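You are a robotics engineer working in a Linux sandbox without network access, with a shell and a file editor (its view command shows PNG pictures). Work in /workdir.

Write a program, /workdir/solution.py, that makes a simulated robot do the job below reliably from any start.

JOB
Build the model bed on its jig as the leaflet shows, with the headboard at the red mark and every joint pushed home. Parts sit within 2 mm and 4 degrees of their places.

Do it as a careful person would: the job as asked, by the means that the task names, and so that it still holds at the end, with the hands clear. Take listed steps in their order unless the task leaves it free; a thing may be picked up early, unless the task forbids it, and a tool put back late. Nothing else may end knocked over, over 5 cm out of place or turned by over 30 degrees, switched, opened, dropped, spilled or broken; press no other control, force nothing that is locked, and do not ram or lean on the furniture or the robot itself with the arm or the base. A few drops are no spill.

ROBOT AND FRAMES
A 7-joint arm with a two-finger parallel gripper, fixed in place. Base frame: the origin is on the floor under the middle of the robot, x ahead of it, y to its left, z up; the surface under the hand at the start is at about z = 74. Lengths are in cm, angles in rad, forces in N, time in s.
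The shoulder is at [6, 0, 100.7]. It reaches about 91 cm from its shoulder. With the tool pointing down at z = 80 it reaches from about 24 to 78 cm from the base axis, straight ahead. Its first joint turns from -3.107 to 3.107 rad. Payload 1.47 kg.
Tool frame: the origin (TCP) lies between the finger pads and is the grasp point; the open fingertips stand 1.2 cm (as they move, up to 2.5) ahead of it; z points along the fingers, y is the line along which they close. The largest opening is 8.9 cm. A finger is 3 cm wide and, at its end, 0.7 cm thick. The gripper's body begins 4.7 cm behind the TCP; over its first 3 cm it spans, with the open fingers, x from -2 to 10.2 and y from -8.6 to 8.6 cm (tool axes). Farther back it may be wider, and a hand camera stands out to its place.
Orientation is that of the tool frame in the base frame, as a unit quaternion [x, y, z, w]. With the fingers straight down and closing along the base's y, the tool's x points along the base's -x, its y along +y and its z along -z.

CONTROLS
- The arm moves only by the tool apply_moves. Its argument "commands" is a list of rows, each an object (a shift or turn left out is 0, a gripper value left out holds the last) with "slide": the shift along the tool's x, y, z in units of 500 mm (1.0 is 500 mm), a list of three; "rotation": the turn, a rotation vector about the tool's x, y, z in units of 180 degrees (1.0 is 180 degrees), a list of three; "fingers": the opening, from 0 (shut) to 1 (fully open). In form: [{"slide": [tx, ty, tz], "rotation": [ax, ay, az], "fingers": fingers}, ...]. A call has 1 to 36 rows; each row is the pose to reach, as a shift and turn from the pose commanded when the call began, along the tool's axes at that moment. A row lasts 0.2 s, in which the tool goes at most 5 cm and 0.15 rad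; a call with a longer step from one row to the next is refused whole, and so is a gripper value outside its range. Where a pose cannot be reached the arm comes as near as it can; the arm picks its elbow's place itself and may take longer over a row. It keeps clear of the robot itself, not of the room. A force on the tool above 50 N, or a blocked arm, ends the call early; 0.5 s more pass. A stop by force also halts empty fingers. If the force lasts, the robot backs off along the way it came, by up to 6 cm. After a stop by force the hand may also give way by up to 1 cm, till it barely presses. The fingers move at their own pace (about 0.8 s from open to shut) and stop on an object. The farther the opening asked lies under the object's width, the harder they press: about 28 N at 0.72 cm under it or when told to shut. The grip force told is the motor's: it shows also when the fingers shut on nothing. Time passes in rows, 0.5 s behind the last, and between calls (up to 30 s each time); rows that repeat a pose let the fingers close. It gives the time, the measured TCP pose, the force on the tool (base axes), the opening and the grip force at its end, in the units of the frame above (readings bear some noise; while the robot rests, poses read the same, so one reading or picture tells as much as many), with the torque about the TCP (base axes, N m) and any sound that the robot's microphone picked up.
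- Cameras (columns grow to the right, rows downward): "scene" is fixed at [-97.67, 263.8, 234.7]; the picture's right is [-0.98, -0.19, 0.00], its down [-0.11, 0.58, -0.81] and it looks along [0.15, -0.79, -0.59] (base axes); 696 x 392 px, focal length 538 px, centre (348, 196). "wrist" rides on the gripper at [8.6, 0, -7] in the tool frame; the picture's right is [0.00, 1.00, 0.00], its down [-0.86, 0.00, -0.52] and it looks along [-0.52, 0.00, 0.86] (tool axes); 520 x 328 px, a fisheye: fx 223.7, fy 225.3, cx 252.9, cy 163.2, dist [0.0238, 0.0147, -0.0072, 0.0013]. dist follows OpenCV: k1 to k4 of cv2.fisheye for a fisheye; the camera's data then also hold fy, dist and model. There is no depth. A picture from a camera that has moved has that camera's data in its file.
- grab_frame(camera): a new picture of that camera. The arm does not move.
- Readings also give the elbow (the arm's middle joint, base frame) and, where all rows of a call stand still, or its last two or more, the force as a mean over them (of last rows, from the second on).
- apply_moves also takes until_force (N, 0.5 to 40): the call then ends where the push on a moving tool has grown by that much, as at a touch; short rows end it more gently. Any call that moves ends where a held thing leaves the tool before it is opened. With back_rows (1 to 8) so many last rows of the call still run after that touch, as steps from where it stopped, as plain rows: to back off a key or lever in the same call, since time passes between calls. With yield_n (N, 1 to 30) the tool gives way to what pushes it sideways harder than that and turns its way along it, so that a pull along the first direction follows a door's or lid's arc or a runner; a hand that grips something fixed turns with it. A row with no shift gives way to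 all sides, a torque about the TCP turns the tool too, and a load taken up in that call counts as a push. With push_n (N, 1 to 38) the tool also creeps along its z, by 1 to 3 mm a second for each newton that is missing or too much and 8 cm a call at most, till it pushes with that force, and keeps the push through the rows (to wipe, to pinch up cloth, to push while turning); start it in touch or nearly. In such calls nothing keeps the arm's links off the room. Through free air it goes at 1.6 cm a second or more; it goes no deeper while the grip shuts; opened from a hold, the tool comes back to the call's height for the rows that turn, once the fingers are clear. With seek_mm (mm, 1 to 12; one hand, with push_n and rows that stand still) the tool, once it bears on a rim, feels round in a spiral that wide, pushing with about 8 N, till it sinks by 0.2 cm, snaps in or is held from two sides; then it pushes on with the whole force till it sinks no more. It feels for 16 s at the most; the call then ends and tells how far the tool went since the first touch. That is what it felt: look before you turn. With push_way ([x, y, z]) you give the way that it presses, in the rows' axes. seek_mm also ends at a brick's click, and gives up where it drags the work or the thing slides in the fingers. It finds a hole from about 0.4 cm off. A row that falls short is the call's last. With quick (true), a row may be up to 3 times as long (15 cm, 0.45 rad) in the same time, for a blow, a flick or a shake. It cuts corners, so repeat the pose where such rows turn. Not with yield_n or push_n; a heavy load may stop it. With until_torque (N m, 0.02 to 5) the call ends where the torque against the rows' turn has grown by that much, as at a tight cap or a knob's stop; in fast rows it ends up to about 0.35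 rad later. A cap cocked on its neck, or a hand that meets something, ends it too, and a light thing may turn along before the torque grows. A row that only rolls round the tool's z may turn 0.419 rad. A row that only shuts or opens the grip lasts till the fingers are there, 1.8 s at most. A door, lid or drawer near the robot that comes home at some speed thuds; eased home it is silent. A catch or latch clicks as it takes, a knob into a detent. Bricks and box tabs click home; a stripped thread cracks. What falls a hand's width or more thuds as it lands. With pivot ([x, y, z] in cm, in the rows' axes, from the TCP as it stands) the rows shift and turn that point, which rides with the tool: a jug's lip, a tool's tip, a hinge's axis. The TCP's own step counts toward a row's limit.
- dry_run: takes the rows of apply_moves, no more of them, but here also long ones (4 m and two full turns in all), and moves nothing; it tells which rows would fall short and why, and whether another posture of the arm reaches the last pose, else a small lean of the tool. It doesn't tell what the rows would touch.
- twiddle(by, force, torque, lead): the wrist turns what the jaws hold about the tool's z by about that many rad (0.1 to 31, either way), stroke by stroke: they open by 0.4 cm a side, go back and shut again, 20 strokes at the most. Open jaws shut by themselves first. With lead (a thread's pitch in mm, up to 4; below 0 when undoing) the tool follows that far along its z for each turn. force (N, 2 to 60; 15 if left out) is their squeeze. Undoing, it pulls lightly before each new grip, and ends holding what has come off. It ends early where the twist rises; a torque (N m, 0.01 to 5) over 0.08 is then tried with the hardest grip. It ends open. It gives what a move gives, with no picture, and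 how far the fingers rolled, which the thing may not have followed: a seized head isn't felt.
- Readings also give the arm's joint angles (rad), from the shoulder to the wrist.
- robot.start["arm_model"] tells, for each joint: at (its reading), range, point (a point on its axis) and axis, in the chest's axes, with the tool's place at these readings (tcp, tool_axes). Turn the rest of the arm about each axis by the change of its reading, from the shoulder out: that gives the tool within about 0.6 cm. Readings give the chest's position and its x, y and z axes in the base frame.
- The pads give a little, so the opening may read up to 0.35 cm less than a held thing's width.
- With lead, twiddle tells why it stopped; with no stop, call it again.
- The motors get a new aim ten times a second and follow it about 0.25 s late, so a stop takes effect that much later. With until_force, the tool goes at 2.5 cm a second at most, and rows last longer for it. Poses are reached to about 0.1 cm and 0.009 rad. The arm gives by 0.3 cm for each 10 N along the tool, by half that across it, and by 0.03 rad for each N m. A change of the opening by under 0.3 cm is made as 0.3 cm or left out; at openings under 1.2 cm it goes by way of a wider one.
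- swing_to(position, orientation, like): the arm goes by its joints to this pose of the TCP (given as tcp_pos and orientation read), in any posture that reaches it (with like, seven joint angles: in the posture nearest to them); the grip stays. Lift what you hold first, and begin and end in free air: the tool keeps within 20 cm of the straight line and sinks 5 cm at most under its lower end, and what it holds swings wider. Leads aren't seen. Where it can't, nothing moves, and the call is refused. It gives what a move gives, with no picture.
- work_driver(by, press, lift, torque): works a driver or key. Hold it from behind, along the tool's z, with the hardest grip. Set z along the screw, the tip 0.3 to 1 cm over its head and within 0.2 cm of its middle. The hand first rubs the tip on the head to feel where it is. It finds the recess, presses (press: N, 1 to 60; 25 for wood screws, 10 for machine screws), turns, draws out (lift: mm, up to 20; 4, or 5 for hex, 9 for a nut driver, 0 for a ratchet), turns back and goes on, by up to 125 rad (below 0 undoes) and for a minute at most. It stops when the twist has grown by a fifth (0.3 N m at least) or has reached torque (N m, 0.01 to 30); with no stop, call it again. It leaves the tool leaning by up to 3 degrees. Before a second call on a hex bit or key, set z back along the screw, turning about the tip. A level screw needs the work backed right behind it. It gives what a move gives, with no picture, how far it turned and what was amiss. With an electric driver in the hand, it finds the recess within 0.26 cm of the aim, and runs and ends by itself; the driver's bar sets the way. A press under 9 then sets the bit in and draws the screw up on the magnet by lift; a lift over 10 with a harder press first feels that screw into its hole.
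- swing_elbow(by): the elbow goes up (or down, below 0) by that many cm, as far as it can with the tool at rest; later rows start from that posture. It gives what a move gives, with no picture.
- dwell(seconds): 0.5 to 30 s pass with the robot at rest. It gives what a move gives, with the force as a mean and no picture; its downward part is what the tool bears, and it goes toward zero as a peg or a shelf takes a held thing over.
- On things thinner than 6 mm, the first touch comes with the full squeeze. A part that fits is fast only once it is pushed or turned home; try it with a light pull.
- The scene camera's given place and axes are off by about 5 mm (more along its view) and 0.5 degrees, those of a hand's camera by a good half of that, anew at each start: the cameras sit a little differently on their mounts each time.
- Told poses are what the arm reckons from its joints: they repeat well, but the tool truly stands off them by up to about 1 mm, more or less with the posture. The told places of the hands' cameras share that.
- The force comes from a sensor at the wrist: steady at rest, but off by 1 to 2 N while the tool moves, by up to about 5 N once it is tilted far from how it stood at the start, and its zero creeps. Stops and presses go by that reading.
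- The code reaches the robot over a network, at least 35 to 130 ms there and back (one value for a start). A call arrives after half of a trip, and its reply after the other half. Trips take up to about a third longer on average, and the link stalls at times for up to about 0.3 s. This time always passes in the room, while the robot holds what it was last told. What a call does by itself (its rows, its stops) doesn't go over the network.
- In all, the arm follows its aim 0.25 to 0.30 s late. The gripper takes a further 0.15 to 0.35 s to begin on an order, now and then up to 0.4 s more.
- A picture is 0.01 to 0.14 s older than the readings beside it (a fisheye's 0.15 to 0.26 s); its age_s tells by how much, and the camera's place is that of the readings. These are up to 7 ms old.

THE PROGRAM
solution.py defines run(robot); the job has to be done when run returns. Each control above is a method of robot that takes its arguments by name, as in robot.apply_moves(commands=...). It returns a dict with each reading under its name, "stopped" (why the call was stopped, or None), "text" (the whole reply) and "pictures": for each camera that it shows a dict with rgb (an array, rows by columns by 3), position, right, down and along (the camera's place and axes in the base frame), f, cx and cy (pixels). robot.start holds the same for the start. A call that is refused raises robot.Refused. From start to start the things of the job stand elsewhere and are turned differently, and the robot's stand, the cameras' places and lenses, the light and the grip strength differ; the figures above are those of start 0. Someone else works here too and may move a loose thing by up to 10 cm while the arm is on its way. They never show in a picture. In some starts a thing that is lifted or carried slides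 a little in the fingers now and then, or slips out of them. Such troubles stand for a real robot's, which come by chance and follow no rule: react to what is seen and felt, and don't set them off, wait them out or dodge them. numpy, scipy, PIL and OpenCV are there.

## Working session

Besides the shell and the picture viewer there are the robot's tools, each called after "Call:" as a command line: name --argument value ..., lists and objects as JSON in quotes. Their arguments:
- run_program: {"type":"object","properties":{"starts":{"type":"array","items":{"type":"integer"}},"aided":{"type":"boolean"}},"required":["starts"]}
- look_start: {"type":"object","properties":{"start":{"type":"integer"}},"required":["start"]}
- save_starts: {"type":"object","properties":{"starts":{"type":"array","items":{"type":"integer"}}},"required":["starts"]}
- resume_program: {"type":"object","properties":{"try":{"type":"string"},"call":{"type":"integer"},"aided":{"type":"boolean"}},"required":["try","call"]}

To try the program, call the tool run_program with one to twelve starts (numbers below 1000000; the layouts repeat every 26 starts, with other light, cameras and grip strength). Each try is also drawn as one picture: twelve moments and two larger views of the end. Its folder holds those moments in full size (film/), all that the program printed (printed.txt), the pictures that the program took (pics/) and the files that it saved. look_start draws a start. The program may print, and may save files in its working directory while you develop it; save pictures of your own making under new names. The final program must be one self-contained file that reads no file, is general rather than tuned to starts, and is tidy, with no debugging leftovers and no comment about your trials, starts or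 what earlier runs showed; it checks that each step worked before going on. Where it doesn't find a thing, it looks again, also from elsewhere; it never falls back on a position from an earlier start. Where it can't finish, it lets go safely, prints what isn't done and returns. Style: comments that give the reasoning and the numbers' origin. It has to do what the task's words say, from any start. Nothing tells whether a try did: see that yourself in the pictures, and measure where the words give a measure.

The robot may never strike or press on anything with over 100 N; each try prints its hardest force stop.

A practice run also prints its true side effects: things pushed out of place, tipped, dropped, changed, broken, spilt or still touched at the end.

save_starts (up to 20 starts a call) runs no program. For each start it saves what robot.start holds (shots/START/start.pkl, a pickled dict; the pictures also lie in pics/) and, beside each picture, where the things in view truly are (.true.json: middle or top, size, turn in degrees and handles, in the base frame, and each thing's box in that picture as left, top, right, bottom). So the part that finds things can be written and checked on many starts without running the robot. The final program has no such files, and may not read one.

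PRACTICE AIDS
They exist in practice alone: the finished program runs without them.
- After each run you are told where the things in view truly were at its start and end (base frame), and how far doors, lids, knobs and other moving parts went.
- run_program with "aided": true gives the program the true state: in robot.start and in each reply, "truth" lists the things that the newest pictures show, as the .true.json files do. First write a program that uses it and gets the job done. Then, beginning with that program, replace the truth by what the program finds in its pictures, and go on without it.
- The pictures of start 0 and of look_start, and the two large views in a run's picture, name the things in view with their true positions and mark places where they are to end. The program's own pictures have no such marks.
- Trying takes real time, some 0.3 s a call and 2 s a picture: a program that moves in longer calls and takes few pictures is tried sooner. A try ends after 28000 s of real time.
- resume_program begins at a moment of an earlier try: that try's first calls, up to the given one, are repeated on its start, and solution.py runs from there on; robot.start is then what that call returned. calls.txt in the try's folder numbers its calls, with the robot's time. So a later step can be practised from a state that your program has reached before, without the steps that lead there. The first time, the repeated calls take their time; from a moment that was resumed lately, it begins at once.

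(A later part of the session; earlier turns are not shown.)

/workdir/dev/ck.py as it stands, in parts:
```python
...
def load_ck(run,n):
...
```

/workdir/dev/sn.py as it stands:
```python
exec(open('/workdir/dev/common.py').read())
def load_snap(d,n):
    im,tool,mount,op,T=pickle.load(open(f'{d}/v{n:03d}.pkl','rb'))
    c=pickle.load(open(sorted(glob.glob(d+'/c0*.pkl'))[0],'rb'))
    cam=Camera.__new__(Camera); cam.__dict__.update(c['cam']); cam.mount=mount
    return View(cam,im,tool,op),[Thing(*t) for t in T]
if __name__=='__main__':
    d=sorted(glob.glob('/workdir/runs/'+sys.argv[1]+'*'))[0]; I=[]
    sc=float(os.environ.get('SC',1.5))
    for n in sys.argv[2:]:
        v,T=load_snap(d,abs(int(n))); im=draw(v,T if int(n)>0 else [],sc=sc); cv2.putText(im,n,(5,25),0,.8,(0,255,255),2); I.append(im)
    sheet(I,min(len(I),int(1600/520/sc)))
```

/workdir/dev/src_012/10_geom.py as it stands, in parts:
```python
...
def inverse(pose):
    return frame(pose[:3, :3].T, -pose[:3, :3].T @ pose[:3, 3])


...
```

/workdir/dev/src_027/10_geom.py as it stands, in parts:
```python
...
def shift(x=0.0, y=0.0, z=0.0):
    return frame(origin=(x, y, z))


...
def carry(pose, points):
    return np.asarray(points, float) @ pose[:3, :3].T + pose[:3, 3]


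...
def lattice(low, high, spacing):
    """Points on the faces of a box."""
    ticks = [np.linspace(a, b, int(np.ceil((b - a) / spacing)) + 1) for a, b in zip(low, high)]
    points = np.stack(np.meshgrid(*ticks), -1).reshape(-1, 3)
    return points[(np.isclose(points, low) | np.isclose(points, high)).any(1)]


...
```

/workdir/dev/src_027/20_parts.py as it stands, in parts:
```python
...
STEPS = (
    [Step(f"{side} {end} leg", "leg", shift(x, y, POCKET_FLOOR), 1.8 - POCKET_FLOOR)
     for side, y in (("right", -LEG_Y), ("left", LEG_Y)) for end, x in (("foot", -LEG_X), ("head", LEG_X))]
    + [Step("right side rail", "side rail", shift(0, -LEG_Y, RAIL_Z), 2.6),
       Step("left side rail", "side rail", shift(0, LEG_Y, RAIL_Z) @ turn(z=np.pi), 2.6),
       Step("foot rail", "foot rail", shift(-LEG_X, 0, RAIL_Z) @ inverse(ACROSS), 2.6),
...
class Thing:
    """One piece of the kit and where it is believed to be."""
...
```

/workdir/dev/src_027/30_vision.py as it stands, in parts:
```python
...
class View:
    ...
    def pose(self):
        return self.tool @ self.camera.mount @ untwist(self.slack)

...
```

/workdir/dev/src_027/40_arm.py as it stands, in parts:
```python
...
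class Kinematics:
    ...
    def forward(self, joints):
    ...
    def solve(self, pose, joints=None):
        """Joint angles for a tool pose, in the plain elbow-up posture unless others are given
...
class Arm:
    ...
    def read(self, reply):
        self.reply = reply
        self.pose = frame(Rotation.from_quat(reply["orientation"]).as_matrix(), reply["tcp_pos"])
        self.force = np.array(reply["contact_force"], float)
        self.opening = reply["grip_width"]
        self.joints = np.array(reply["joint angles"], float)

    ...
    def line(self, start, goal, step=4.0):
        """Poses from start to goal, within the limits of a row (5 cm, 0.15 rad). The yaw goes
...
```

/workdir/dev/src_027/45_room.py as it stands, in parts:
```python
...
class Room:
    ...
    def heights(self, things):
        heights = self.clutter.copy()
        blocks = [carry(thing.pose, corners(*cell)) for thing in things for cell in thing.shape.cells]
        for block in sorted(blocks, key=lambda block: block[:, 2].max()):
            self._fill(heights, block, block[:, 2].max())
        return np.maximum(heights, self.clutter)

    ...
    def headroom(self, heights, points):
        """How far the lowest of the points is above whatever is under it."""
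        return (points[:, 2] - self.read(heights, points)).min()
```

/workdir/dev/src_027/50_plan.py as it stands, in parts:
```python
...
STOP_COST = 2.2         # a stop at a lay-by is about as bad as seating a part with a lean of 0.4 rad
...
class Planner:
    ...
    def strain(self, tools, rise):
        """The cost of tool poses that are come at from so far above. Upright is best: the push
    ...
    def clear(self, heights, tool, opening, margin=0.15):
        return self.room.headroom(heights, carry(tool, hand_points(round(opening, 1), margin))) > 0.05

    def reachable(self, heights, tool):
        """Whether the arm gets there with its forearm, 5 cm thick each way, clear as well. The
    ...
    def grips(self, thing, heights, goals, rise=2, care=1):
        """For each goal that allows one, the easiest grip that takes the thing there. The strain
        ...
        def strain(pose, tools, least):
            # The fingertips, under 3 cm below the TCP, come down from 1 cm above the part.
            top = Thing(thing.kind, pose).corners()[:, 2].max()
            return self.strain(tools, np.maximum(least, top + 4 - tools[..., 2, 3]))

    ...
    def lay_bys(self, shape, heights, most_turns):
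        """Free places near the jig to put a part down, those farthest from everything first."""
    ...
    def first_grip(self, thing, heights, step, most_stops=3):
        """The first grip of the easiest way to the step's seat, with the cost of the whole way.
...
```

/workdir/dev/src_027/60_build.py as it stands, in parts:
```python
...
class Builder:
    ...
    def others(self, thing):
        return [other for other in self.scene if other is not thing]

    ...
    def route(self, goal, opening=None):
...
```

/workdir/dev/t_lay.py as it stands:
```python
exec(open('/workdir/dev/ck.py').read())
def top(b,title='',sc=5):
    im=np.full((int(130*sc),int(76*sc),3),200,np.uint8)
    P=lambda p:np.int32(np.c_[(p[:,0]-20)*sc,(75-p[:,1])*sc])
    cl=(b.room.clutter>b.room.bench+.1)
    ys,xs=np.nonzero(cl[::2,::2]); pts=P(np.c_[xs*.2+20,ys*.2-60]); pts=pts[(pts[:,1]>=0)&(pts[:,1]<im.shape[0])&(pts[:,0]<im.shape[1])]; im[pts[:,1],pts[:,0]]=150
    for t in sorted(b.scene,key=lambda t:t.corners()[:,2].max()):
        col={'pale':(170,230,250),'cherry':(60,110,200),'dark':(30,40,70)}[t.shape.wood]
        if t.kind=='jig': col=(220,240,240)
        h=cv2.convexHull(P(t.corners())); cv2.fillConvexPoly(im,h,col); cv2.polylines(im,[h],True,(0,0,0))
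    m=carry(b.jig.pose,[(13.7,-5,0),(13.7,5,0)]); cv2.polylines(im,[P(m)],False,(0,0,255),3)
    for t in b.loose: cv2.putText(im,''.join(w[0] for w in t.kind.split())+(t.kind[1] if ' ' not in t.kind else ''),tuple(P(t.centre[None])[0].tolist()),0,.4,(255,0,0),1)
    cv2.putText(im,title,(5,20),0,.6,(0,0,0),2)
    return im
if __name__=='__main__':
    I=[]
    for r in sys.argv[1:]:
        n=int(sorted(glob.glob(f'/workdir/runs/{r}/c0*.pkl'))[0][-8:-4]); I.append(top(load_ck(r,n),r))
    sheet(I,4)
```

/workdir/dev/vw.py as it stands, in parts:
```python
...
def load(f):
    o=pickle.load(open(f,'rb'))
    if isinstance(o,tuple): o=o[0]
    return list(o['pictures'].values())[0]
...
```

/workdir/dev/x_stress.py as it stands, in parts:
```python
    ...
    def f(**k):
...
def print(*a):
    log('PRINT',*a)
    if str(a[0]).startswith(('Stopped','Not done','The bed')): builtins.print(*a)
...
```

View /workdir/dev/a.png

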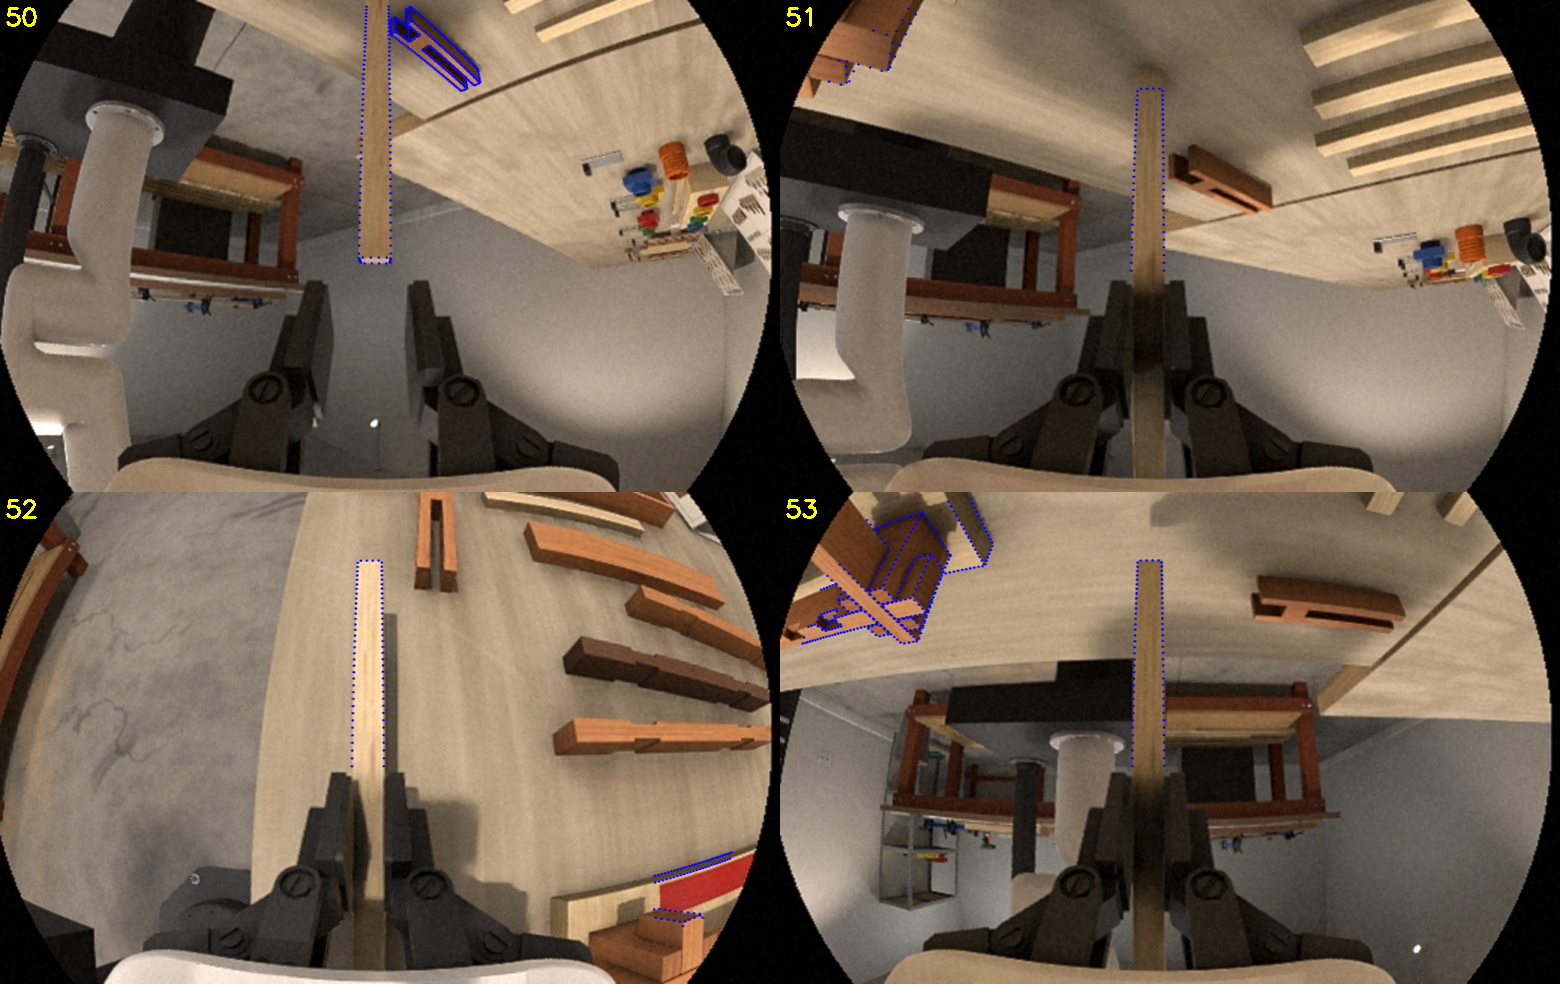

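```bash
cd /workdir; L=runs/027_start1/log.txt; n=$(grep -n "DROP side rail" $L | sed -n 2p | cut -d: -f1); sed -n "$n,+48p" $L | grep -v -E "measure|PRINT|edge" | cut -c1-200; echo; L=runs/027_start11/log.txt; n=$(grep -n "DROP head rail" $L | head -1 | cut -d: -f1); sed -n "$n,+90p" $L | grep -v -E "PRINT|edge|checkpoint" | cut -c1-165
```

```text
  DROP side rail forced drop 2.64 [45.9  25.58 85.65] 509.5
 TROUBLE a part slipped out of the fingers
left side rail 511.0
   <checkpoint step call 256>
   [v65 call 258]
   [v66 call 260]
   [v67 call 262]
   [v68 call 264]
   [v69 call 266]
  FOUND flat side rail 73.9 False [42.685 29.771 74.53 ] [0. 1. 0.] ev 1154/1514 271/343 True
 find again [45.926 25.59  83.83 ] []
left side rail 526.6
   <checkpoint step call 266>
  SWING [33.95 23.54 88.63] [42.822 27.195 83.971] [ 0.745 -0.403 -0.012  2.779 -0.255  0.504  0.614]
  see side rail True ev 164/194 42/53
   [v70 call 270]
 pick side rail cost 7.4 tilt 0.75 roll -0.00 moved [ 0.084 -0.013 -0.   ] None w 2.61 27.5 [0.091 0.051 0.012]
  free [-0.074  0.137  0.007] gain 5.0 True
   [v71 call 274]
  hand [ 0.042  0.077  0.014  0.002  0.    -0.   ] work [-0.     0.007  0.052] ev 99/129 36/45
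  free [ 0.118  0.57  -0.054] gain 73.5 False
  SLID
   [v72 call 277]
  hand [ 0.082  0.018  0.571  0.003 -0.055 -0.001] work [ 0.005  0.041 -0.   ] ev 112/132 33/42
 TROUBLE the part has slid in the fingers
left side rail 571.7
   <checkpoint step call 277>
  free [ 0.061 -0.094 -0.006] gain -0.6 True
   [v73 call 280]
  hand [ 0.014 -0.002  0.001 -0.    -0.     0.   ] work [0. 0. 0.] ev 119/133 32/42
  lower stopped in row 4:  [ 0.082 -0.04  -0.003 -0.004 -0.     0.002] [-0.7  0.6  1.2]
left side rail 587.9
   <checkpoint step call 284>
  see side rail True ev 108/115 25/32
   [v74 call 286]
 pick side rail cost 4.0 tilt 0.82 roll 0.00 moved [ 0.079  0.095 -0.001] None w 1.19 28.4 [-0.019 -0.002  0.049]
  free [ 0.002 -0.003 -0.001] gain 0.1 True
   [v75 call 291]
  hand [-0.009  0.01  -0.001  0.001 -0.    -0.   ] work [0.007 0.021 0.017] ev 124/135 22/33
 TROUBLE a part slipped out of the fingers
left side rail 608.8
   <checkpoint step call 293>

  DROP head rail forced drop 2.62 [54.07 25.66 85.58] 330.8
 TROUBLE a part slipped out of the fingers
head rail 332.2
   [v38 call 170]
   [v39 call 172]
   [v40 call 174]
   [v41 call 176]
   [v42 call 178]
 find again [54.036 25.609 83.79 ] ['head rail']
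   [v43 call 180]
   [v44 call 182]
   [v45 call 184]
   [v46 call 186]
   [v47 call 188]
   [v48 call 190]
  FOUND in space head rail [53.757 29.233 78.732] [0.319 0.063 0.946]
 find again [54.036 25.609 83.79 ] []
head rail 396.0
  see head rail True ev 132/153 30/38
   [v49 call 192]
 pick head rail cost 0.4 tilt 0.19 roll 0.06 moved [ 0.039 -0.002 -0.   ] None w 1.22 25.9 [-0.001  0.041 -0.   ]
  free [ 0.002 -0.057 -0.009] gain 0.4 True
   [v50 call 196]
  hand [-0.02  -0.007 -0.003  0.001  0.    -0.001] work [ 0.    -0.044  0.058] ev 53/62 10/18
  free [ 0.05  -0.079  0.006] gain 1.2 True
   [v51 call 198]
  hand [ 0.004 -0.003 -0.008 -0.001 -0.     0.   ] work [ 0.003 -0.037  0.029] ev 45/61 10/18
  align 1 [-0.027 -0.023  0.056 -0.001 -0.    -0.002]
  lower stopped in row 12: [ 0.007 -0.053  0.675 -0.001 -0.004 -0.   ] [-0.8  0.4  1.1]
  EASE wiggle [-0.09  -0.06   0.616  0.003 -0.002 -0.   ] [-1.3 -0.4  6.7] 449.2 None
  lower stopped in row 3:  [-0.076 -0.054  0.616  0.005 -0.    -0.001] [-0.3  0.9  0.1]
  EASE feel_round [-0.083 -0.023  0.426 -0.005  0.002  0.018] [-2.4 -0.8  9.4] 467.8 None
  lower stopped in row 4:  [-0.083 -0.019  0.436 -0.008  0.002  0.014] [-1.   0.9  0.6]
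  EASE wiggle [-0.263 -0.04   0.426 -0.008  0.002  0.012] [-1.5 -0.1  6.7] 473.4 None
  lower stopped in row 3:  [-0.226  0.017  0.447 -0.006  0.006  0.012] [-0.1  0.5  0.6]
  EASE feel_round [-0.18  -0.042  0.347 -0.011  0.004  0.029] [-3.2 -1.4  9.2] 492.0 None
  lower stopped in row 4:  [-0.23   0.024  0.357 -0.009  0.004  0.025] [-0.4 -1.4  1.6]
  free [ 0.06  -0.417 -0.067] gain 8.0 True
  SLID
   [v52 call 210]
  hand [ 0.108  0.02  -0.409 -0.009 -0.068  0.009] work [-0.02  -0.053  0.024] ev 45/62 10/14
  align 2 [-0.052 -0.082  0.096 -0.004 -0.001 -0.001]
  lower stopped in row 4:  [-0.086 -0.015  0.953 -0.003  0.001 -0.008] [-0.6  0.4  0. ]
  EASE wiggle [-0.163 -0.025  0.725 -0.003  0.007 -0.002] [-1.2 -0.4  6.6] 504.0 None
  lower stopped in row 3:  [-0.149 -0.025  0.736 -0.003  0.009 -0.004] [0.  0.5 0.5]
  EASE feel_round [-0.044 -0.174  0.59   0.001  0.019 -0.058] [ 5.4 -5.4  3.6] 522.5 None
  lower stopped in row 3:  [-0.04  -0.125  0.579  0.003  0.017 -0.044] [ 0.7 -1.2  0.4]
  EASE wiggle [-0.155 -0.065  0.55   0.003  0.019 -0.044] [-0.7 -3.5  7. ] 528.2 None
  lower stopped in row 4:  [-0.071 -0.069  0.581  0.005  0.021 -0.039] [ 1.  -2.2  1.2]
  EASE feel_round [-0.031  0.03   0.564 -0.013  0.031 -0.037] [1.  0.7 0.3] 536.7 stopped in row 3: it sank and bears again, or is held from two sides; the commanded
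  lower stopped in row 4:  [-0.045 -0.021  0.543 -0.012  0.029 -0.033] [0.7 0.7 0.2]
  free [ 0.063 -0.261 -0.106] gain 17.7 False
  SLID
   [v53 call 224]
  hand [ 0.136 -0.017 -0.244  0.009 -0.107 -0.014] work [ 0.009 -0.048  0.049] ev 50/63 12/21
  align 2 [ 0.025 -0.024  0.104 -0.002  0.002  0.001]
  lower stopped in row 6:  [-0.02  -0.064  0.7   -0.002  0.008  0.003] [-0.3  0.8  0.5]
  EASE wiggle [-0.11  -0.059  0.7   -0.004  0.008  0.001] [-1.3 -0.7  8.1] 549.5 None
  lower stopped in row 3:  [-0.105 -0.063  0.721 -0.002  0.01   0.001] [-0.7  0.7  0.8]
  EASE feel_round [-0.148 -0.002  0.61  -0.003  0.008 -0.041] [1.2 1.5 4.3] 568.1 None
  lower stopped in row 3:  [-0.084 -0.013  0.631 -0.002  0.01  -0.034] [-0.5  1.4  1. ]
  free [ 0.001 -0.161 -0.088] gain 16.8 True
  SLID
   [v54 call 233]
  hand [ 0.087  0.011 -0.147  0.015 -0.089 -0.01 ] work [ 0.052 -0.035  0.054] ev 50/66 17/20
  align 2 [-0.011 -0.004  0.105  0.006 -0.004 -0.002]
```

```bash
cd /workdir; L=runs/027_start11/log.txt; n=$(grep -n "DROP side rail" $L | head -1 | cut -d: -f1); sed -n "$n,+100p" $L | grep -E "FOUND|measure|pick|lower|EASE|^[a-z]|UNSEAT" | cut -c1-150 | head -40; SC=1.5 python3 dev/sn.py 027_start11 38 40 49 51; python3 - <<'E'
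import pickle
for n in (38,):
    for q in pickle.load(open(f'/workdir/runs/027_start11/t{n:03d}.pkl','rb'))[:9]: print(q['name'],q['centre'],q.get('size'),q.get('turn_deg'))
E
grep "DROP side rail st" runs/027_start1/log.txt; sed -n 291,294p runs/027_start1/calls.txt
```

```text
left side rail 220.9
  FOUND in space side rail [45.326  8.459 79.243] [-0.002  0.008  1.   ]
  measure side rail 4 [-0.019 -0.007  0.024] 0.010 ev 481/577 165/211
  measure leg 5 [ 0.015 -0.022  0.007] 0.008 ev 292/427 162/226
  measure leg 5 [0.01  0.014 0.004] 0.010 ev 261/358 161/208
left side rail 236.9
 pick side rail cost 0.4 tilt 0.01 roll 0.01 moved [-0.007 -0.033  0.001] None w 1.22 25.8 [-0.02   0.006 -0.019]
  lower stopped in row 14: [-0.037  0.008  0.005  0.004  0.001  0.004] [0.2 0.7 0. ]
  measure side rail 1 [-0.     0.045 -0.021] 0.005 ev 176/227 31/42
foot rail 290.3
 pick foot rail cost 0.1 tilt 0.00 roll 0.00 moved [-0.054  0.048  0.002] None w 1.22 26.0 [ 0.047 -0.017  0.039]
  lower stopped in row 12: [ 0.048  0.012  0.525  0.005 -0.011  0.001] [-0.6  0.4 -0.1]
  EASE wiggle [ 0.054 -0.035 -0.084  0.003  0.003 -0.001] [-2.3 -0.5  7.3] 312.9 None
  lower stopped in row 3:  [ 0.043 -0.038 -0.095  0.005 -0.003  0.001] [-0.7  0.5  0.8]
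  measure foot rail 1 [ 0.02   0.018 -0.057] 0.009 ev 126/143 7/10
head rail 317.4
 pick head rail cost 0.1 tilt 0.00 roll 0.00 moved [ 0.04  -0.014 -0.003] None w 1.22 26.1 [0.013 0.024 0.   ]
head rail 332.2
  FOUND in space head rail [53.757 29.233 78.732] [0.319 0.063 0.946]
model leg [62.3, 24.0, 77.8] [3.2, 3.2, 5.6] None
model leg [62.3, 1.0, 77.8] [3.2, 3.2, 5.6] None
model leg [45.3, 24.0, 77.8] [3.2, 3.2, 5.6] None
model leg [45.3, 1.1, 77.8] [3.2, 3.2, 5.6] None
long side rail [62.3, 12.5, 79.3] [28.2, 1.2, 2.6] None
long side rail [45.3, 15.8, 79.3] [28.2, 1.2, 2.6] None
foot rail [53.9, 1.0, 79.3] [22.2, 1.2, 2.6] None
notched head rail [53.7, 29.2, 78.8] [22.2, 1.2, 2.6] None
centre beam [54.2, -10.4, 74.7] [23.1, 1.2, 1.4] None
  DROP side rail stopped in row 10: the force on the tool passed its limit at 50 N (the readings are from after the stop); the commanded pose is now the measured one 0.56 [44.95  3.79 92.97] 607.4
291 604.7 s grab_frame
292 607.4 s apply_moves
293 608.8 s apply_moves
294 615.7 s apply_moves
```

View /workdir/dev/a.png

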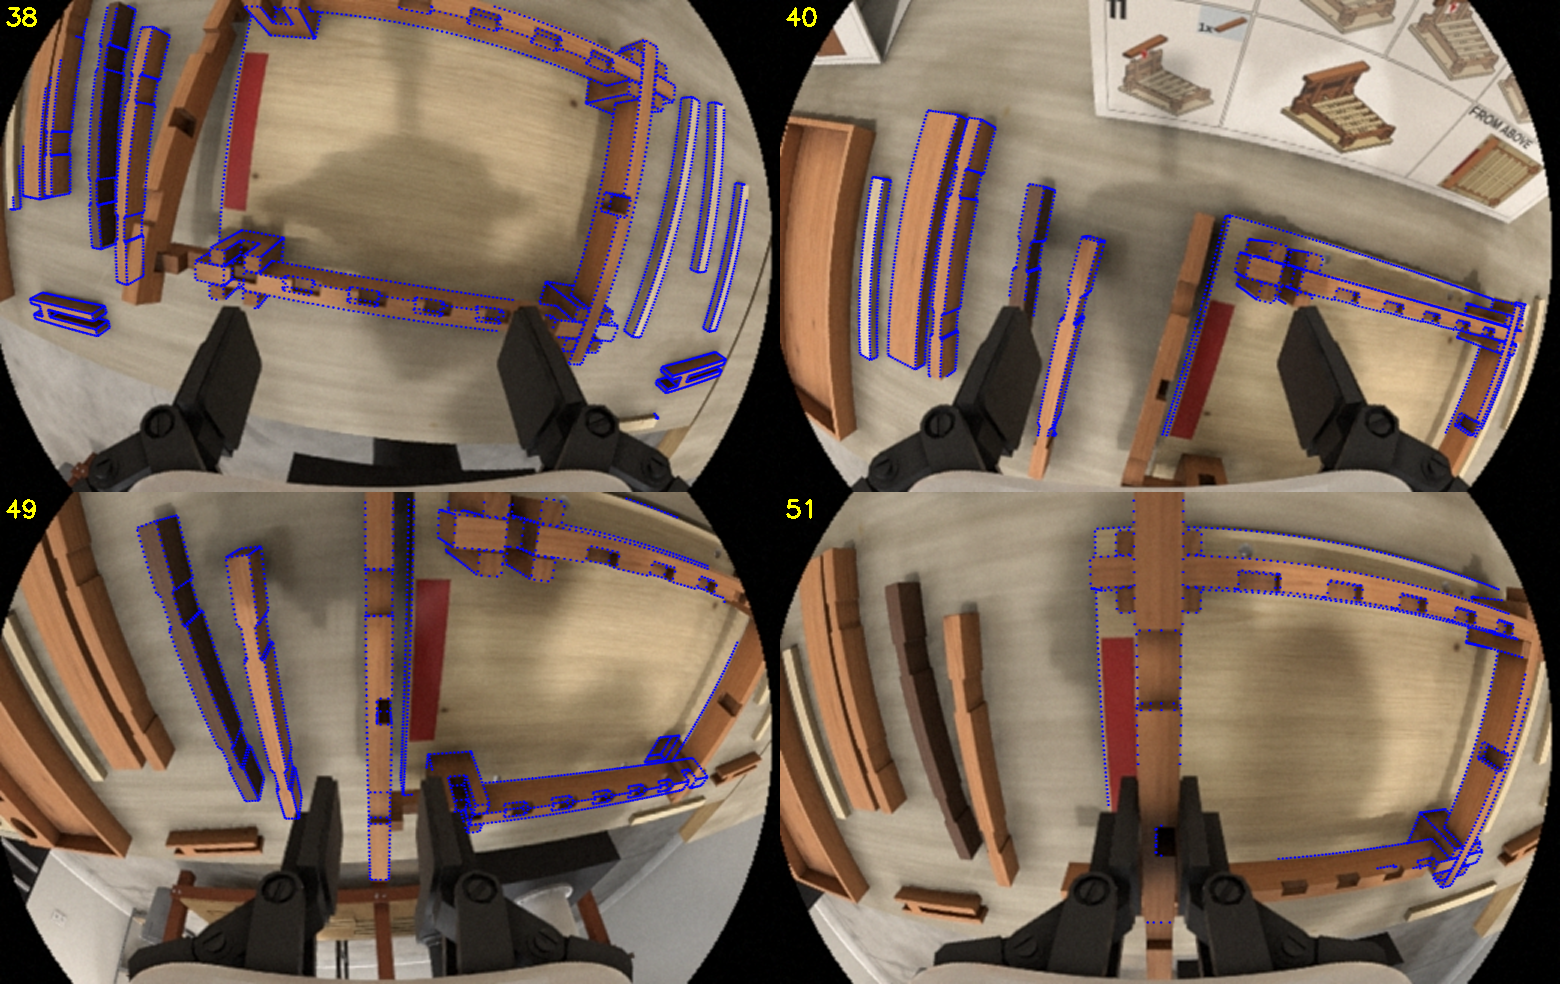

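```bash
cd /workdir; cat > dev/t.py <<'E'
exec(open('/workdir/dev/t_fetch.py').read().split("if __name__=='__main__':\n  if len")[0])
exec(open('/workdir/dev/sn.py').read().split("if __name__")[0].split('\n',1)[1])
d='/workdir/runs/027_start1'
b=load_ck('027_start1',284); t=[t for t in b.loose if t.kind=='side rail'][0]; print(t.centre)
H=b.room.heights(b.others(t))
for ms in range(4):
    g=b.planner.first_grip(t,H,STEPS[5],ms)
    if g and g.cost<STOP_COST*(ms+1): break
print(g.cost,None if g.goal is None else g.goal[:3,3])
v,T=load_snap(d,75); b.loose.remove(t); b.held=t; b.hold=g.hold; b.arm.aim=b.arm.pose=v.tool; b.arm.opening=1.2
print(v.tool,g.part@g.hold)
goal=shift(z=2.5)@g.goal@g.hold
way=b.route(goal); P=[b.arm.aim]
for p in way: P+=b.arm.line(P[-1],p,4.8)
j=b.arm.kinematics.solve(v.tool); body=carry(inverse(g.hold),lattice(t.shape.low,t.shape.high,1))
for i,p in enumerate(P[:24]):
    j2=b.arm.kinematics.solve(p,j); j=j if j2 is None else j2
    B=carry(p,body); pts=b.arm.kinematics.forward(j)[2]
    arm=np.vstack([np.linspace(pts[1],pts[3],10),np.linspace(pts[3],pts[5],10)])
    print(i,p[:3,3].round(1),p[:3,2].round(2),'clear',round(float(b.room.headroom(H,B)),1),'arm',np.linalg.norm(B[:,None]-arm,axis=2).min().round(1),j.round(2))
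c=pickle.load(open(d+'/c0293.pkl','rb')); print(c['reply'])
E
python3 dev/t.py 2>&1 | cut -c1-700
```

```text
[ 48.834 -10.39   88.023]
4.03141457684271 [38.83  29.583 73.923]
[[-0.48   0.709  0.517 47.43 ]
 [ 0.483  0.706 -0.519 -8.86 ]
 [-0.732  0.001 -0.681 89.24 ]
 [ 0.     0.     0.     1.   ]] [[-0.482  0.707  0.517 47.316]
 [ 0.482  0.707 -0.517 -8.872]
 [-0.732  0.    -0.682 89.108]
 [ 0.     0.     0.     1.   ]]
0 [47.4 -8.9 89.2] [ 0.52 -0.52 -0.68] clear 0.1 arm 18.6 [-0.13 -0.24  0.03  2.69 -1.58  0.48 -1.05]
1 [47.4 -8.9 92.7] [ 0.52 -0.52 -0.68] clear 3.6 arm 19.3 [-0.12 -0.34  0.02  2.7  -1.39  0.49 -1.25]
2 [47.4 -8.9 92.7] [ 0.52 -0.52 -0.68] clear 3.6 arm 19.3 [-0.12 -0.34  0.02  2.7  -1.39  0.49 -1.25]
3 [46.9 -6.7 92.9] [ 0.45 -0.49 -0.75] clear 3.5 arm 19.9 [-0.06 -0.36  0.04  2.69 -1.11  0.56 -1.41]
4 [46.4 -4.5 94.1] [ 0.38 -0.46 -0.8 ] clear 3.2 arm 20.5 [ 0.02 -0.38  0.05  2.64 -0.86  0.67 -1.56]
5 [45.9 -2.3 94.1] [ 0.31 -0.41 -0.86] clear 4.6 arm 20.7 [ 0.08 -0.37  0.05  2.6  -0.69  0.75 -1.61]
6 [45.4 -0.1 94.1] [ 0.25 -0.36 -0.9 ] clear 4.8 arm 20.8 [ 0.13 -0.35  0.05  2.55 -0.55  0.82 -1.64]
7 [44.9  2.1 92.2] [ 0.18 -0.3  -0.94] clear 3.2 arm 20.7 [ 0.16 -0.29  0.04  2.53 -0.45  0.83 -1.63]
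8 [44.4  4.3 90.7] [ 0.13 -0.23 -0.96] clear 2.0 arm 20.7 [ 0.19 -0.25  0.04  2.51 -0.34  0.83 -1.63]
9 [43.9  6.5 90.7] [ 0.08 -0.16 -0.98] clear 2.5 arm 20.8 [ 0.22 -0.23  0.03  2.48 -0.22  0.86 -1.64]
10 [43.4  8.7 89.5] [ 0.03 -0.07 -1.  ] clear 2.0 arm 20.8 [ 0.25 -0.2   0.02  2.48 -0.1   0.85 -1.65]
11 [42.9 10.9 89.5] [-0.    0.01 -1.  ] clear 2.8 arm 20.9 [ 0.27 -0.18  0.01  2.46  0.02  0.87 -1.67]
12 [42.4 13.1 88.7] [-0.03  0.1  -0.99] clear 2.9 arm 20.9 [ 0.3  -0.16  0.    2.46  0.14  0.85 -1.69]
13 [41.9 15.3 87.8] [-0.05  0.19 -0.98] clear 3.0 arm 21.1 [ 0.32 -0.14 -0.01  2.48  0.27  0.81 -1.72]
14 [41.4 17.5 86.8] [-0.06  0.28 -0.96] clear 3.1 arm 21.2 [ 0.35 -0.11 -0.01  2.49  0.41  0.77 -1.76]
15 [40.9 19.7 85.8] [-0.07  0.36 -0.93] clear 3.2 arm 21.5 [ 0.38 -0.08 -0.01  2.51  0.58  0.73 -1.83]
16 [40.3 21.9 84.6] [-0.06  0.45 -0.89] clear 3.2 arm 21.8 [ 0.41 -0.04 -0.01  2.53  0.77  0.68 -1.93]
17 [39.8 24.1 83.4] [-0.05  0.53 -0.84] clear 3.3 arm 22.2 [ 0.43  0.    0.01  2.54  1.    0.64 -2.05]
18 [39.3 26.3 82.1] [-0.03  0.61 -0.79] clear 3.3 arm 22.7 [ 0.45  0.06  0.03  2.54  1.24  0.62 -2.21]
19 [38.8 28.5 80.8] [ 0.    0.68 -0.73] clear 3.4 arm 23.1 [ 0.46  0.12  0.05  2.53  1.49  0.63 -2.38]
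20 [38.8 28.5 80.8] [ 0.    0.68 -0.73] clear 3.4 arm 23.1 [ 0.46  0.12  0.05  2.53  1.49  0.63 -2.38]
21 [38.8 28.5 79.9] [ 0.    0.68 -0.73] clear 2.5 arm 23.2 [ 0.46  0.15  0.06  2.52  1.52  0.63 -2.42]
{'stopped': None, 'text': "clock: 608.8\ntcp_pos: [44.88, 3.68, 99.88]\norientation: [0.491, 0.855, -0.084, 0.146]\ncontact_force: [-0.6, 0.3, 0.3]\ntorque: [-0.02, -0.09, 0.02]\ngrip_width: 1.88\nfinger_force: 0.1\njoint angles: [-0.066, -0.384, 0.293, 2.367, -0.246, 1.049, -1.775]\nelbow: [-0.18, 1.91, 129.71]\njoints allow a turn about the tool's z of: [3.84, -1.396]\nchest position: [0.0, -0.01, 100.7]\nchest axes: [[1.0, 0.0, 0.0], [0.0, 1.0, 0.0], [0.0, 0.0, 1.0]]\nstops so far: 1, the hardest at 50 N", 'clock': 608.8, 'tcp_pos': [44.88, 3.68, 99.88], 'orientation': [0.491, 0.855, -0.084, 0.146], 'contact_force': [-0.6, 0.3, 0.3], 'torque': [-0.02, -0.09, 0.02], 'grip_width': 1.88, 'fi
```

```bash
cd /workdir; L=runs/027_start1/log.txt; n=$(grep -n "DROP side rail st" $L | cut -d: -f1); tail -n +$n $L | grep -E "FOUND|pick|drag|TROUBLE|DOUBT|KEPT|TRAVEL|DROP|SLID|side " | grep -v -E "False$|^left side|PRINT|edge|measure" | sed -E 's/ +/ /g; s/([0-9]\.[0-9][0-9])[0-9]+/\1/g' | cut -c1-125 | head -64
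```

```text
 TROUBLE a part slipped out of the fingers
 DOUBT beam [57.59 -5.13 74.61] ev 259/680 5/36 22.58
 DOUBT foot rail [56.25 -0.72 75.24] ev 159/706 18/113 21.44
 FOUND flat beam 73.9 False [57.35 -3.95 74.62] [0. 0. 1.] ev 491/682 36/53 True
 FOUND flat side rail 73.9 True [59.19 -1.67 75.36] [-0.00 0.09 -0.99] ev 556/750 48/86 True
 FOUND in space foot rail [55.33 -5.73 75.97] [ 0.10 -0.96 0.24]
 see side rail True ev 121/151 4/4
 side side rail -0.9
 pick side rail cost 10.3 tilt 0.19 roll -0.10 moved [0.13 0.00 0. ] None w 1.19 27.2 [ 0.03 -0.06 0.00]
 see side rail True ev 87/130 0/4
 TROUBLE a part is not where it was
 DOUBT foot rail [55.33 -5.73 75.97] ev 143/599 50/123 25.78
 DOUBT side rail [40.81 15.58 75.22] ev 439/1189 28/73 21.77
 FOUND flat foot rail 73.9 False [40.90 18.54 75.23 ] [-0. 0. 1.] ev 801/1146 104/138 True
 FOUND in space side rail [58.33 -7.19 75.05] [-0.00 0.85 0.52]
 drag side rail [-2.93 -0.60 0. ] stopped in row 5: th [0.06 0.06 0.17]
 DOUBT side rail [55.12 -7.83 75.05] ev 292/1137 40/299 23.24
 FOUND flat side rail 73.9 False [58.22 -7.02 74.53] [0. 1. 0.] ev 974/1274 213/289 True
 drag side rail [-2.99 0.06 0. ] stopped in row 5: th [0.01 0.01 0.12 ]
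 drag side rail [-1.45 -0.35 0. ] stopped in row 5: th [0.00 0.00 0.14 ]
 drag side rail [-1.5 0.03 0. ] stopped in row 5: th [-0.03 -0.02 0.12 ]
 drag side rail [-1.44 0.42 0. ] stopped in row 5: th [-0.01 -0.04 0.13 ]
 drag side rail [-1.44 0.42 0. ] stopped in row 5: th [-0.00 0.02 0.13 ]
 TROUBLE the side rail cannot be gripped
 drag side rail [-1.5 0.03 0. ] stopped in row 5: th [0.06 0.01 0.13 ]
 drag side rail [ 1.43 -0.42 0. ] stopped in row 5: th [ 0.00 -0.04 0.12 ]
 drag side rail [-1.43 0.42 0. ] stopped in row 5: th [-0.05 -0.01 0.12 ]
 drag side rail [ 1.43 -0.42 0. ] stopped in row 5: th [-0.02 0.1 0.13 ]
 drag side rail [-1.43 0.42 0. ] stopped in row 5: th [0.03 0.06 0.12]
 drag side rail [ 1.43 -0.42 0. ] stopped in row 5: th [-0.01 0.03 0.12]
 TROUBLE the side rail cannot be gripped
 drag side rail [-1.43 0.42 0. ] stopped in row 5: th [0.08 0.02 0.09]
 drag side rail [ 1.43 -0.42 0. ] stopped in row 5: th [0.01 0.06 0.11]
 drag side rail [ 1.5 -0.03 0. ] stopped in row 5: th [ 0.07 -0.01 0.1 ]
 drag side rail [ 1.5 -0.03 0. ] stopped in row 5: th [-0.03 -0.02 0.11 ]
 drag side rail [-1.5 0.03 0. ] stopped in row 5: th [ 0.00 -0.08 0.12 ]
 drag side rail [-1.43 0.42 0. ] stopped in row 5: th [0.07 0.05 0.12 ]
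 TROUBLE the side rail cannot be gripped
 drag side rail [ 1.43 -0.42 0. ] stopped in row 5: th [0.01 0.02 0.1 ]
 drag side rail [-1.43 0.43 0. ] stopped in row 5: th [ 0.04 -0.01 0.11]
 drag side rail [-1.49 0.04 0. ] stopped in row 5: th [0.00 0.05 0.07]
 drag side rail [-1.43 0.43 0. ] stopped in row 5: th [-0.01 0.02 0.12 ]
 drag side rail [-1.49 0.04 0. ] stopped in row 5: th [-0.02 -0.01 0.12 ]
 drag side rail [-1.27 0.78 0. ] stopped in row 5: th [-0.04 -0.01 0.1 ]
 TROUBLE the side rail cannot be gripped
 drag side rail [-1.49 0.04 0. ] stopped in row 5: th [-0.05 0.01 0.09]
 drag side rail [-1.43 0.42 0. ] stopped in row 5: th [-0.06 0.01 0.09]
 drag side rail [-1.49 0.04 0. ] stopped in row 5: th [ 0.07 -0.03 0.08]
 drag side rail [-1.43 0.42 0. ] stopped in row 5: th [ 0.00 -0.00 0.07]
 drag side rail [-1.49 0.04 0. ] stopped in row 5: th [ 0.03 -0.08 0.08]
 drag side rail [ 1.49 -0.04 0. ] stopped in row 5: th [0.02 0.11 0.12]
 TROUBLE the side rail cannot be gripped
 drag side rail [-1.49 0.04 0. ] stopped in row 5: th [-0.02 -0.06 0.11]
 drag side rail [ 1.49 -0.04 0. ] stopped in row 5: th [ 0.06 -0.03 0.11]
 drag side rail [-1.49 0.04 0. ] stopped in row 5: th [-0. -0.00 0.11]
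 drag side rail [ 1.49 -0.04 0. ] stopped in row 5: th [-0.00 -0.00 0.12]
 drag side rail [-1.49 0.04 0. ] stopped in row 5: th [-0.01 -0.04 0.12]
 drag side rail [ 1.49 -0.04 0. ] stopped in row 5: th [0.04 0.04 0.11]
 TROUBLE the side rail cannot be gripped
 drag side rail [-1.49 0.04 0. ] stopped in row 5: th [-0.01 -0.03 0.12]
 drag side rail [ 1.49 -0.04 0. ] stopped in row 5: th [ 0. -0.10 0.13]
 drag side rail [-1.49 0.03 0. ] stopped in row 5: th [-0.07 0.01 0.11]
 drag side rail [ 1.49 -0.03 0. ] stopped in row 5: th [-0.08 -0.03 0.11]
 drag side rail [-1.43 0.42 0. ] stopped in row 5: th [ 0. -0.03 0.10]
```

```bash
cd /workdir; cat > dev/t.py <<'E'
exec(open('/workdir/dev/t_fetch.py').read().split("if __name__=='__main__':\n  if len")[0])
exec(open('/workdir/dev/t_lay.py').read().split("if __name__")[0].split('\n',1)[1])
N=[int(f[-8:-4]) for f in sorted(glob.glob('/workdir/runs/027_start1/c0*.pkl'))]; print(N[20:])
b=load_ck('027_start1',N[-8]); t=[t for t in b.loose if t.kind=='side rail'][0]; print(t.centre,t.pose[2,:3])
H=b.room.heights(b.others(t)); P=b.planner; im=top(b)
for turns in (0,1,2):
    L=P.lay_bys(t.shape,H,turns); G=list(P.grips(t,H,L[:32])); G2=list(P.grips(t,H,L))
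    print(turns,len(L),len(G),len(G2),[tuple(p[:2,3].round().astype(int).tolist()) for p in L[:32:4]])
    if turns==1:
        for g in G[:6]:
            u=Thing(t.kind,g.goal); print('  ',u.centre,len(list(P.grips(u,H,[u.pose]))),P.first_grip(u,H,STEPS[5],1) is not None, P.first_grip(u,H,STEPS[5],0) is not None)
cv2.imwrite('/workdir/dev/a.png',im)
E
python3 dev/t.py 2>&1 | cut -c1-300
```

```text
[248, 256, 266, 277, 284, 293, 303, 317, 327, 435, 457, 581, 601, 713, 723, 835, 845, 949, 959]
[48.806 -6.98  74.54 ] [0.001 1.    0.001]
0 12 0 0 [(45, 16), (37, 0), (37, 32)]
1 116 0 0 [(48, -7), (48, -8), (48, -9), (49, -7), (48, 36), (48, 36), (48, 35), (49, 37)]
2 12 0 0 [(45, 16), (37, 0), (37, 32)]
```

View /workdir/dev/a.png

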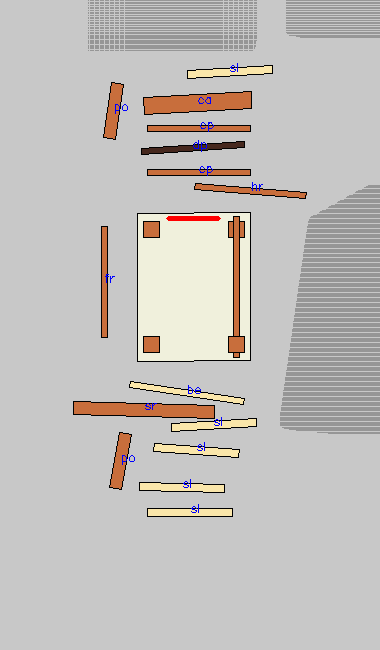

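```bash
cd /workdir; cat > dev/t.py <<'E'
exec(open('/workdir/dev/t_fetch.py').read().split("if __name__=='__main__':\n  if len")[0])
b=load_ck('027_start1',713); t=[t for t in b.loose if t.kind=='side rail'][0]; print(t.centre,t.pose[2,:3])
H=b.room.heights(b.others(t)); P=b.planner
g=next(P.grips(t,H,[t.pose]),None); print(g and (g.cost,g.width,g.opening,(g.part@g.hold)))
for p in P.lay_bys(t.shape,H,2):
    out=[]
    for tool in [p@s@g.hold for s in t.shape.symmetries]:
        j=P.kinematics.solve(tool); out.append((round(float(P.strain(tool,2)),1),P.clear(H,tool,g.width+.6),P.reachable(H,tool),None if j is None else j.round(1)))
    print(p[:3,3].round(),p[:3,:3].round(1).tolist(),out)
E
python3 dev/t.py 2>&1 | cut -c1-300
```

```text
[49.108 -6.602 74.552] [0.001 1.    0.001]
(np.float64(0.1820813832948993), np.float64(2.6), np.float64(4.2), array([[ 1.   , -0.024,  0.001, 49.106],
       [-0.024, -1.   , -0.001, -6.6  ],
       [ 0.001,  0.001, -1.   , 76.636],
       [ 0.   ,  0.   ,  0.   ,  1.   ]]))
[45. 16. 77.] [[0.0, 1.0, 0.0], [1.0, 0.0, 0.0], [0.0, 0.0, -1.0]] [(inf, np.False_, False, None)]
[45. 26. 77.] [[0.0, 1.0, 0.0], [1.0, 0.0, 0.0], [0.0, 0.0, -1.0]] [(inf, np.False_, False, None)]
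[45. 16. 77.] [[0.0, -1.0, 0.0], [-1.0, 0.0, 0.0], [0.0, 0.0, -1.0]] [(inf, np.False_, False, array([ 2.3,  1.9, -0.5,  2.5,  1.6, -0.6,  2.6]))]
[45. 26. 77.] [[0.0, -1.0, 0.0], [-1.0, 0.0, 0.0], [0.0, 0.0, -1.0]] [(inf, np.False_, False, None)]
[37. -0. 77.] [[0.0, 1.0, 0.0], [1.0, 0.0, 0.0], [0.0, 0.0, -1.0]] [(inf, np.False_, np.False_, array([-0. ,  1.3, -0. ,  1.2, -0. ,  2.3, -1.6]))]
[37. -0. 77.] [[0.0, -1.0, 0.0], [-1.0, 0.0, 0.0], [0.0, 0.0, -1.0]] [(inf, np.False_, False, array([-1.5,  1.9,  0.2,  2.7, -1.4, -1.6,  0.1]))]
[37. 10. 77.] [[0.0, 1.0, 0.0], [1.0, 0.0, 0.0], [0.0, 0.0, -1.0]] [(inf, np.False_, np.False_, array([ 0.1,  1.3,  0.1,  1.1,  0.2,  2.3, -1.4]))]
[37. 10. 77.] [[0.0, -1.0, 0.0], [-1.0, 0.0, 0.0], [0.0, 0.0, -1.0]] [(inf, np.False_, False, None)]
[37. 32. 77.] [[0.0, 1.0, 0.0], [1.0, 0.0, 0.0], [0.0, 0.0, -1.0]] [(inf, np.False_, False, None)]
[37. 32. 77.] [[0.0, -1.0, 0.0], [-1.0, 0.0, 0.0], [0.0, 0.0, -1.0]] [(inf, np.False_, False, None)]
[37. 42. 77.] [[0.0, 1.0, 0.0], [1.0, 0.0, 0.0], [0.0, 0.0, -1.0]] [(inf, np.False_, False, None)]
[37. 42. 77.] [[0.0, -1.0, 0.0], [-1.0, 0.0, 0.0], [0.0, 0.0, -1.0]] [(inf, np.False_, False, None)]
```

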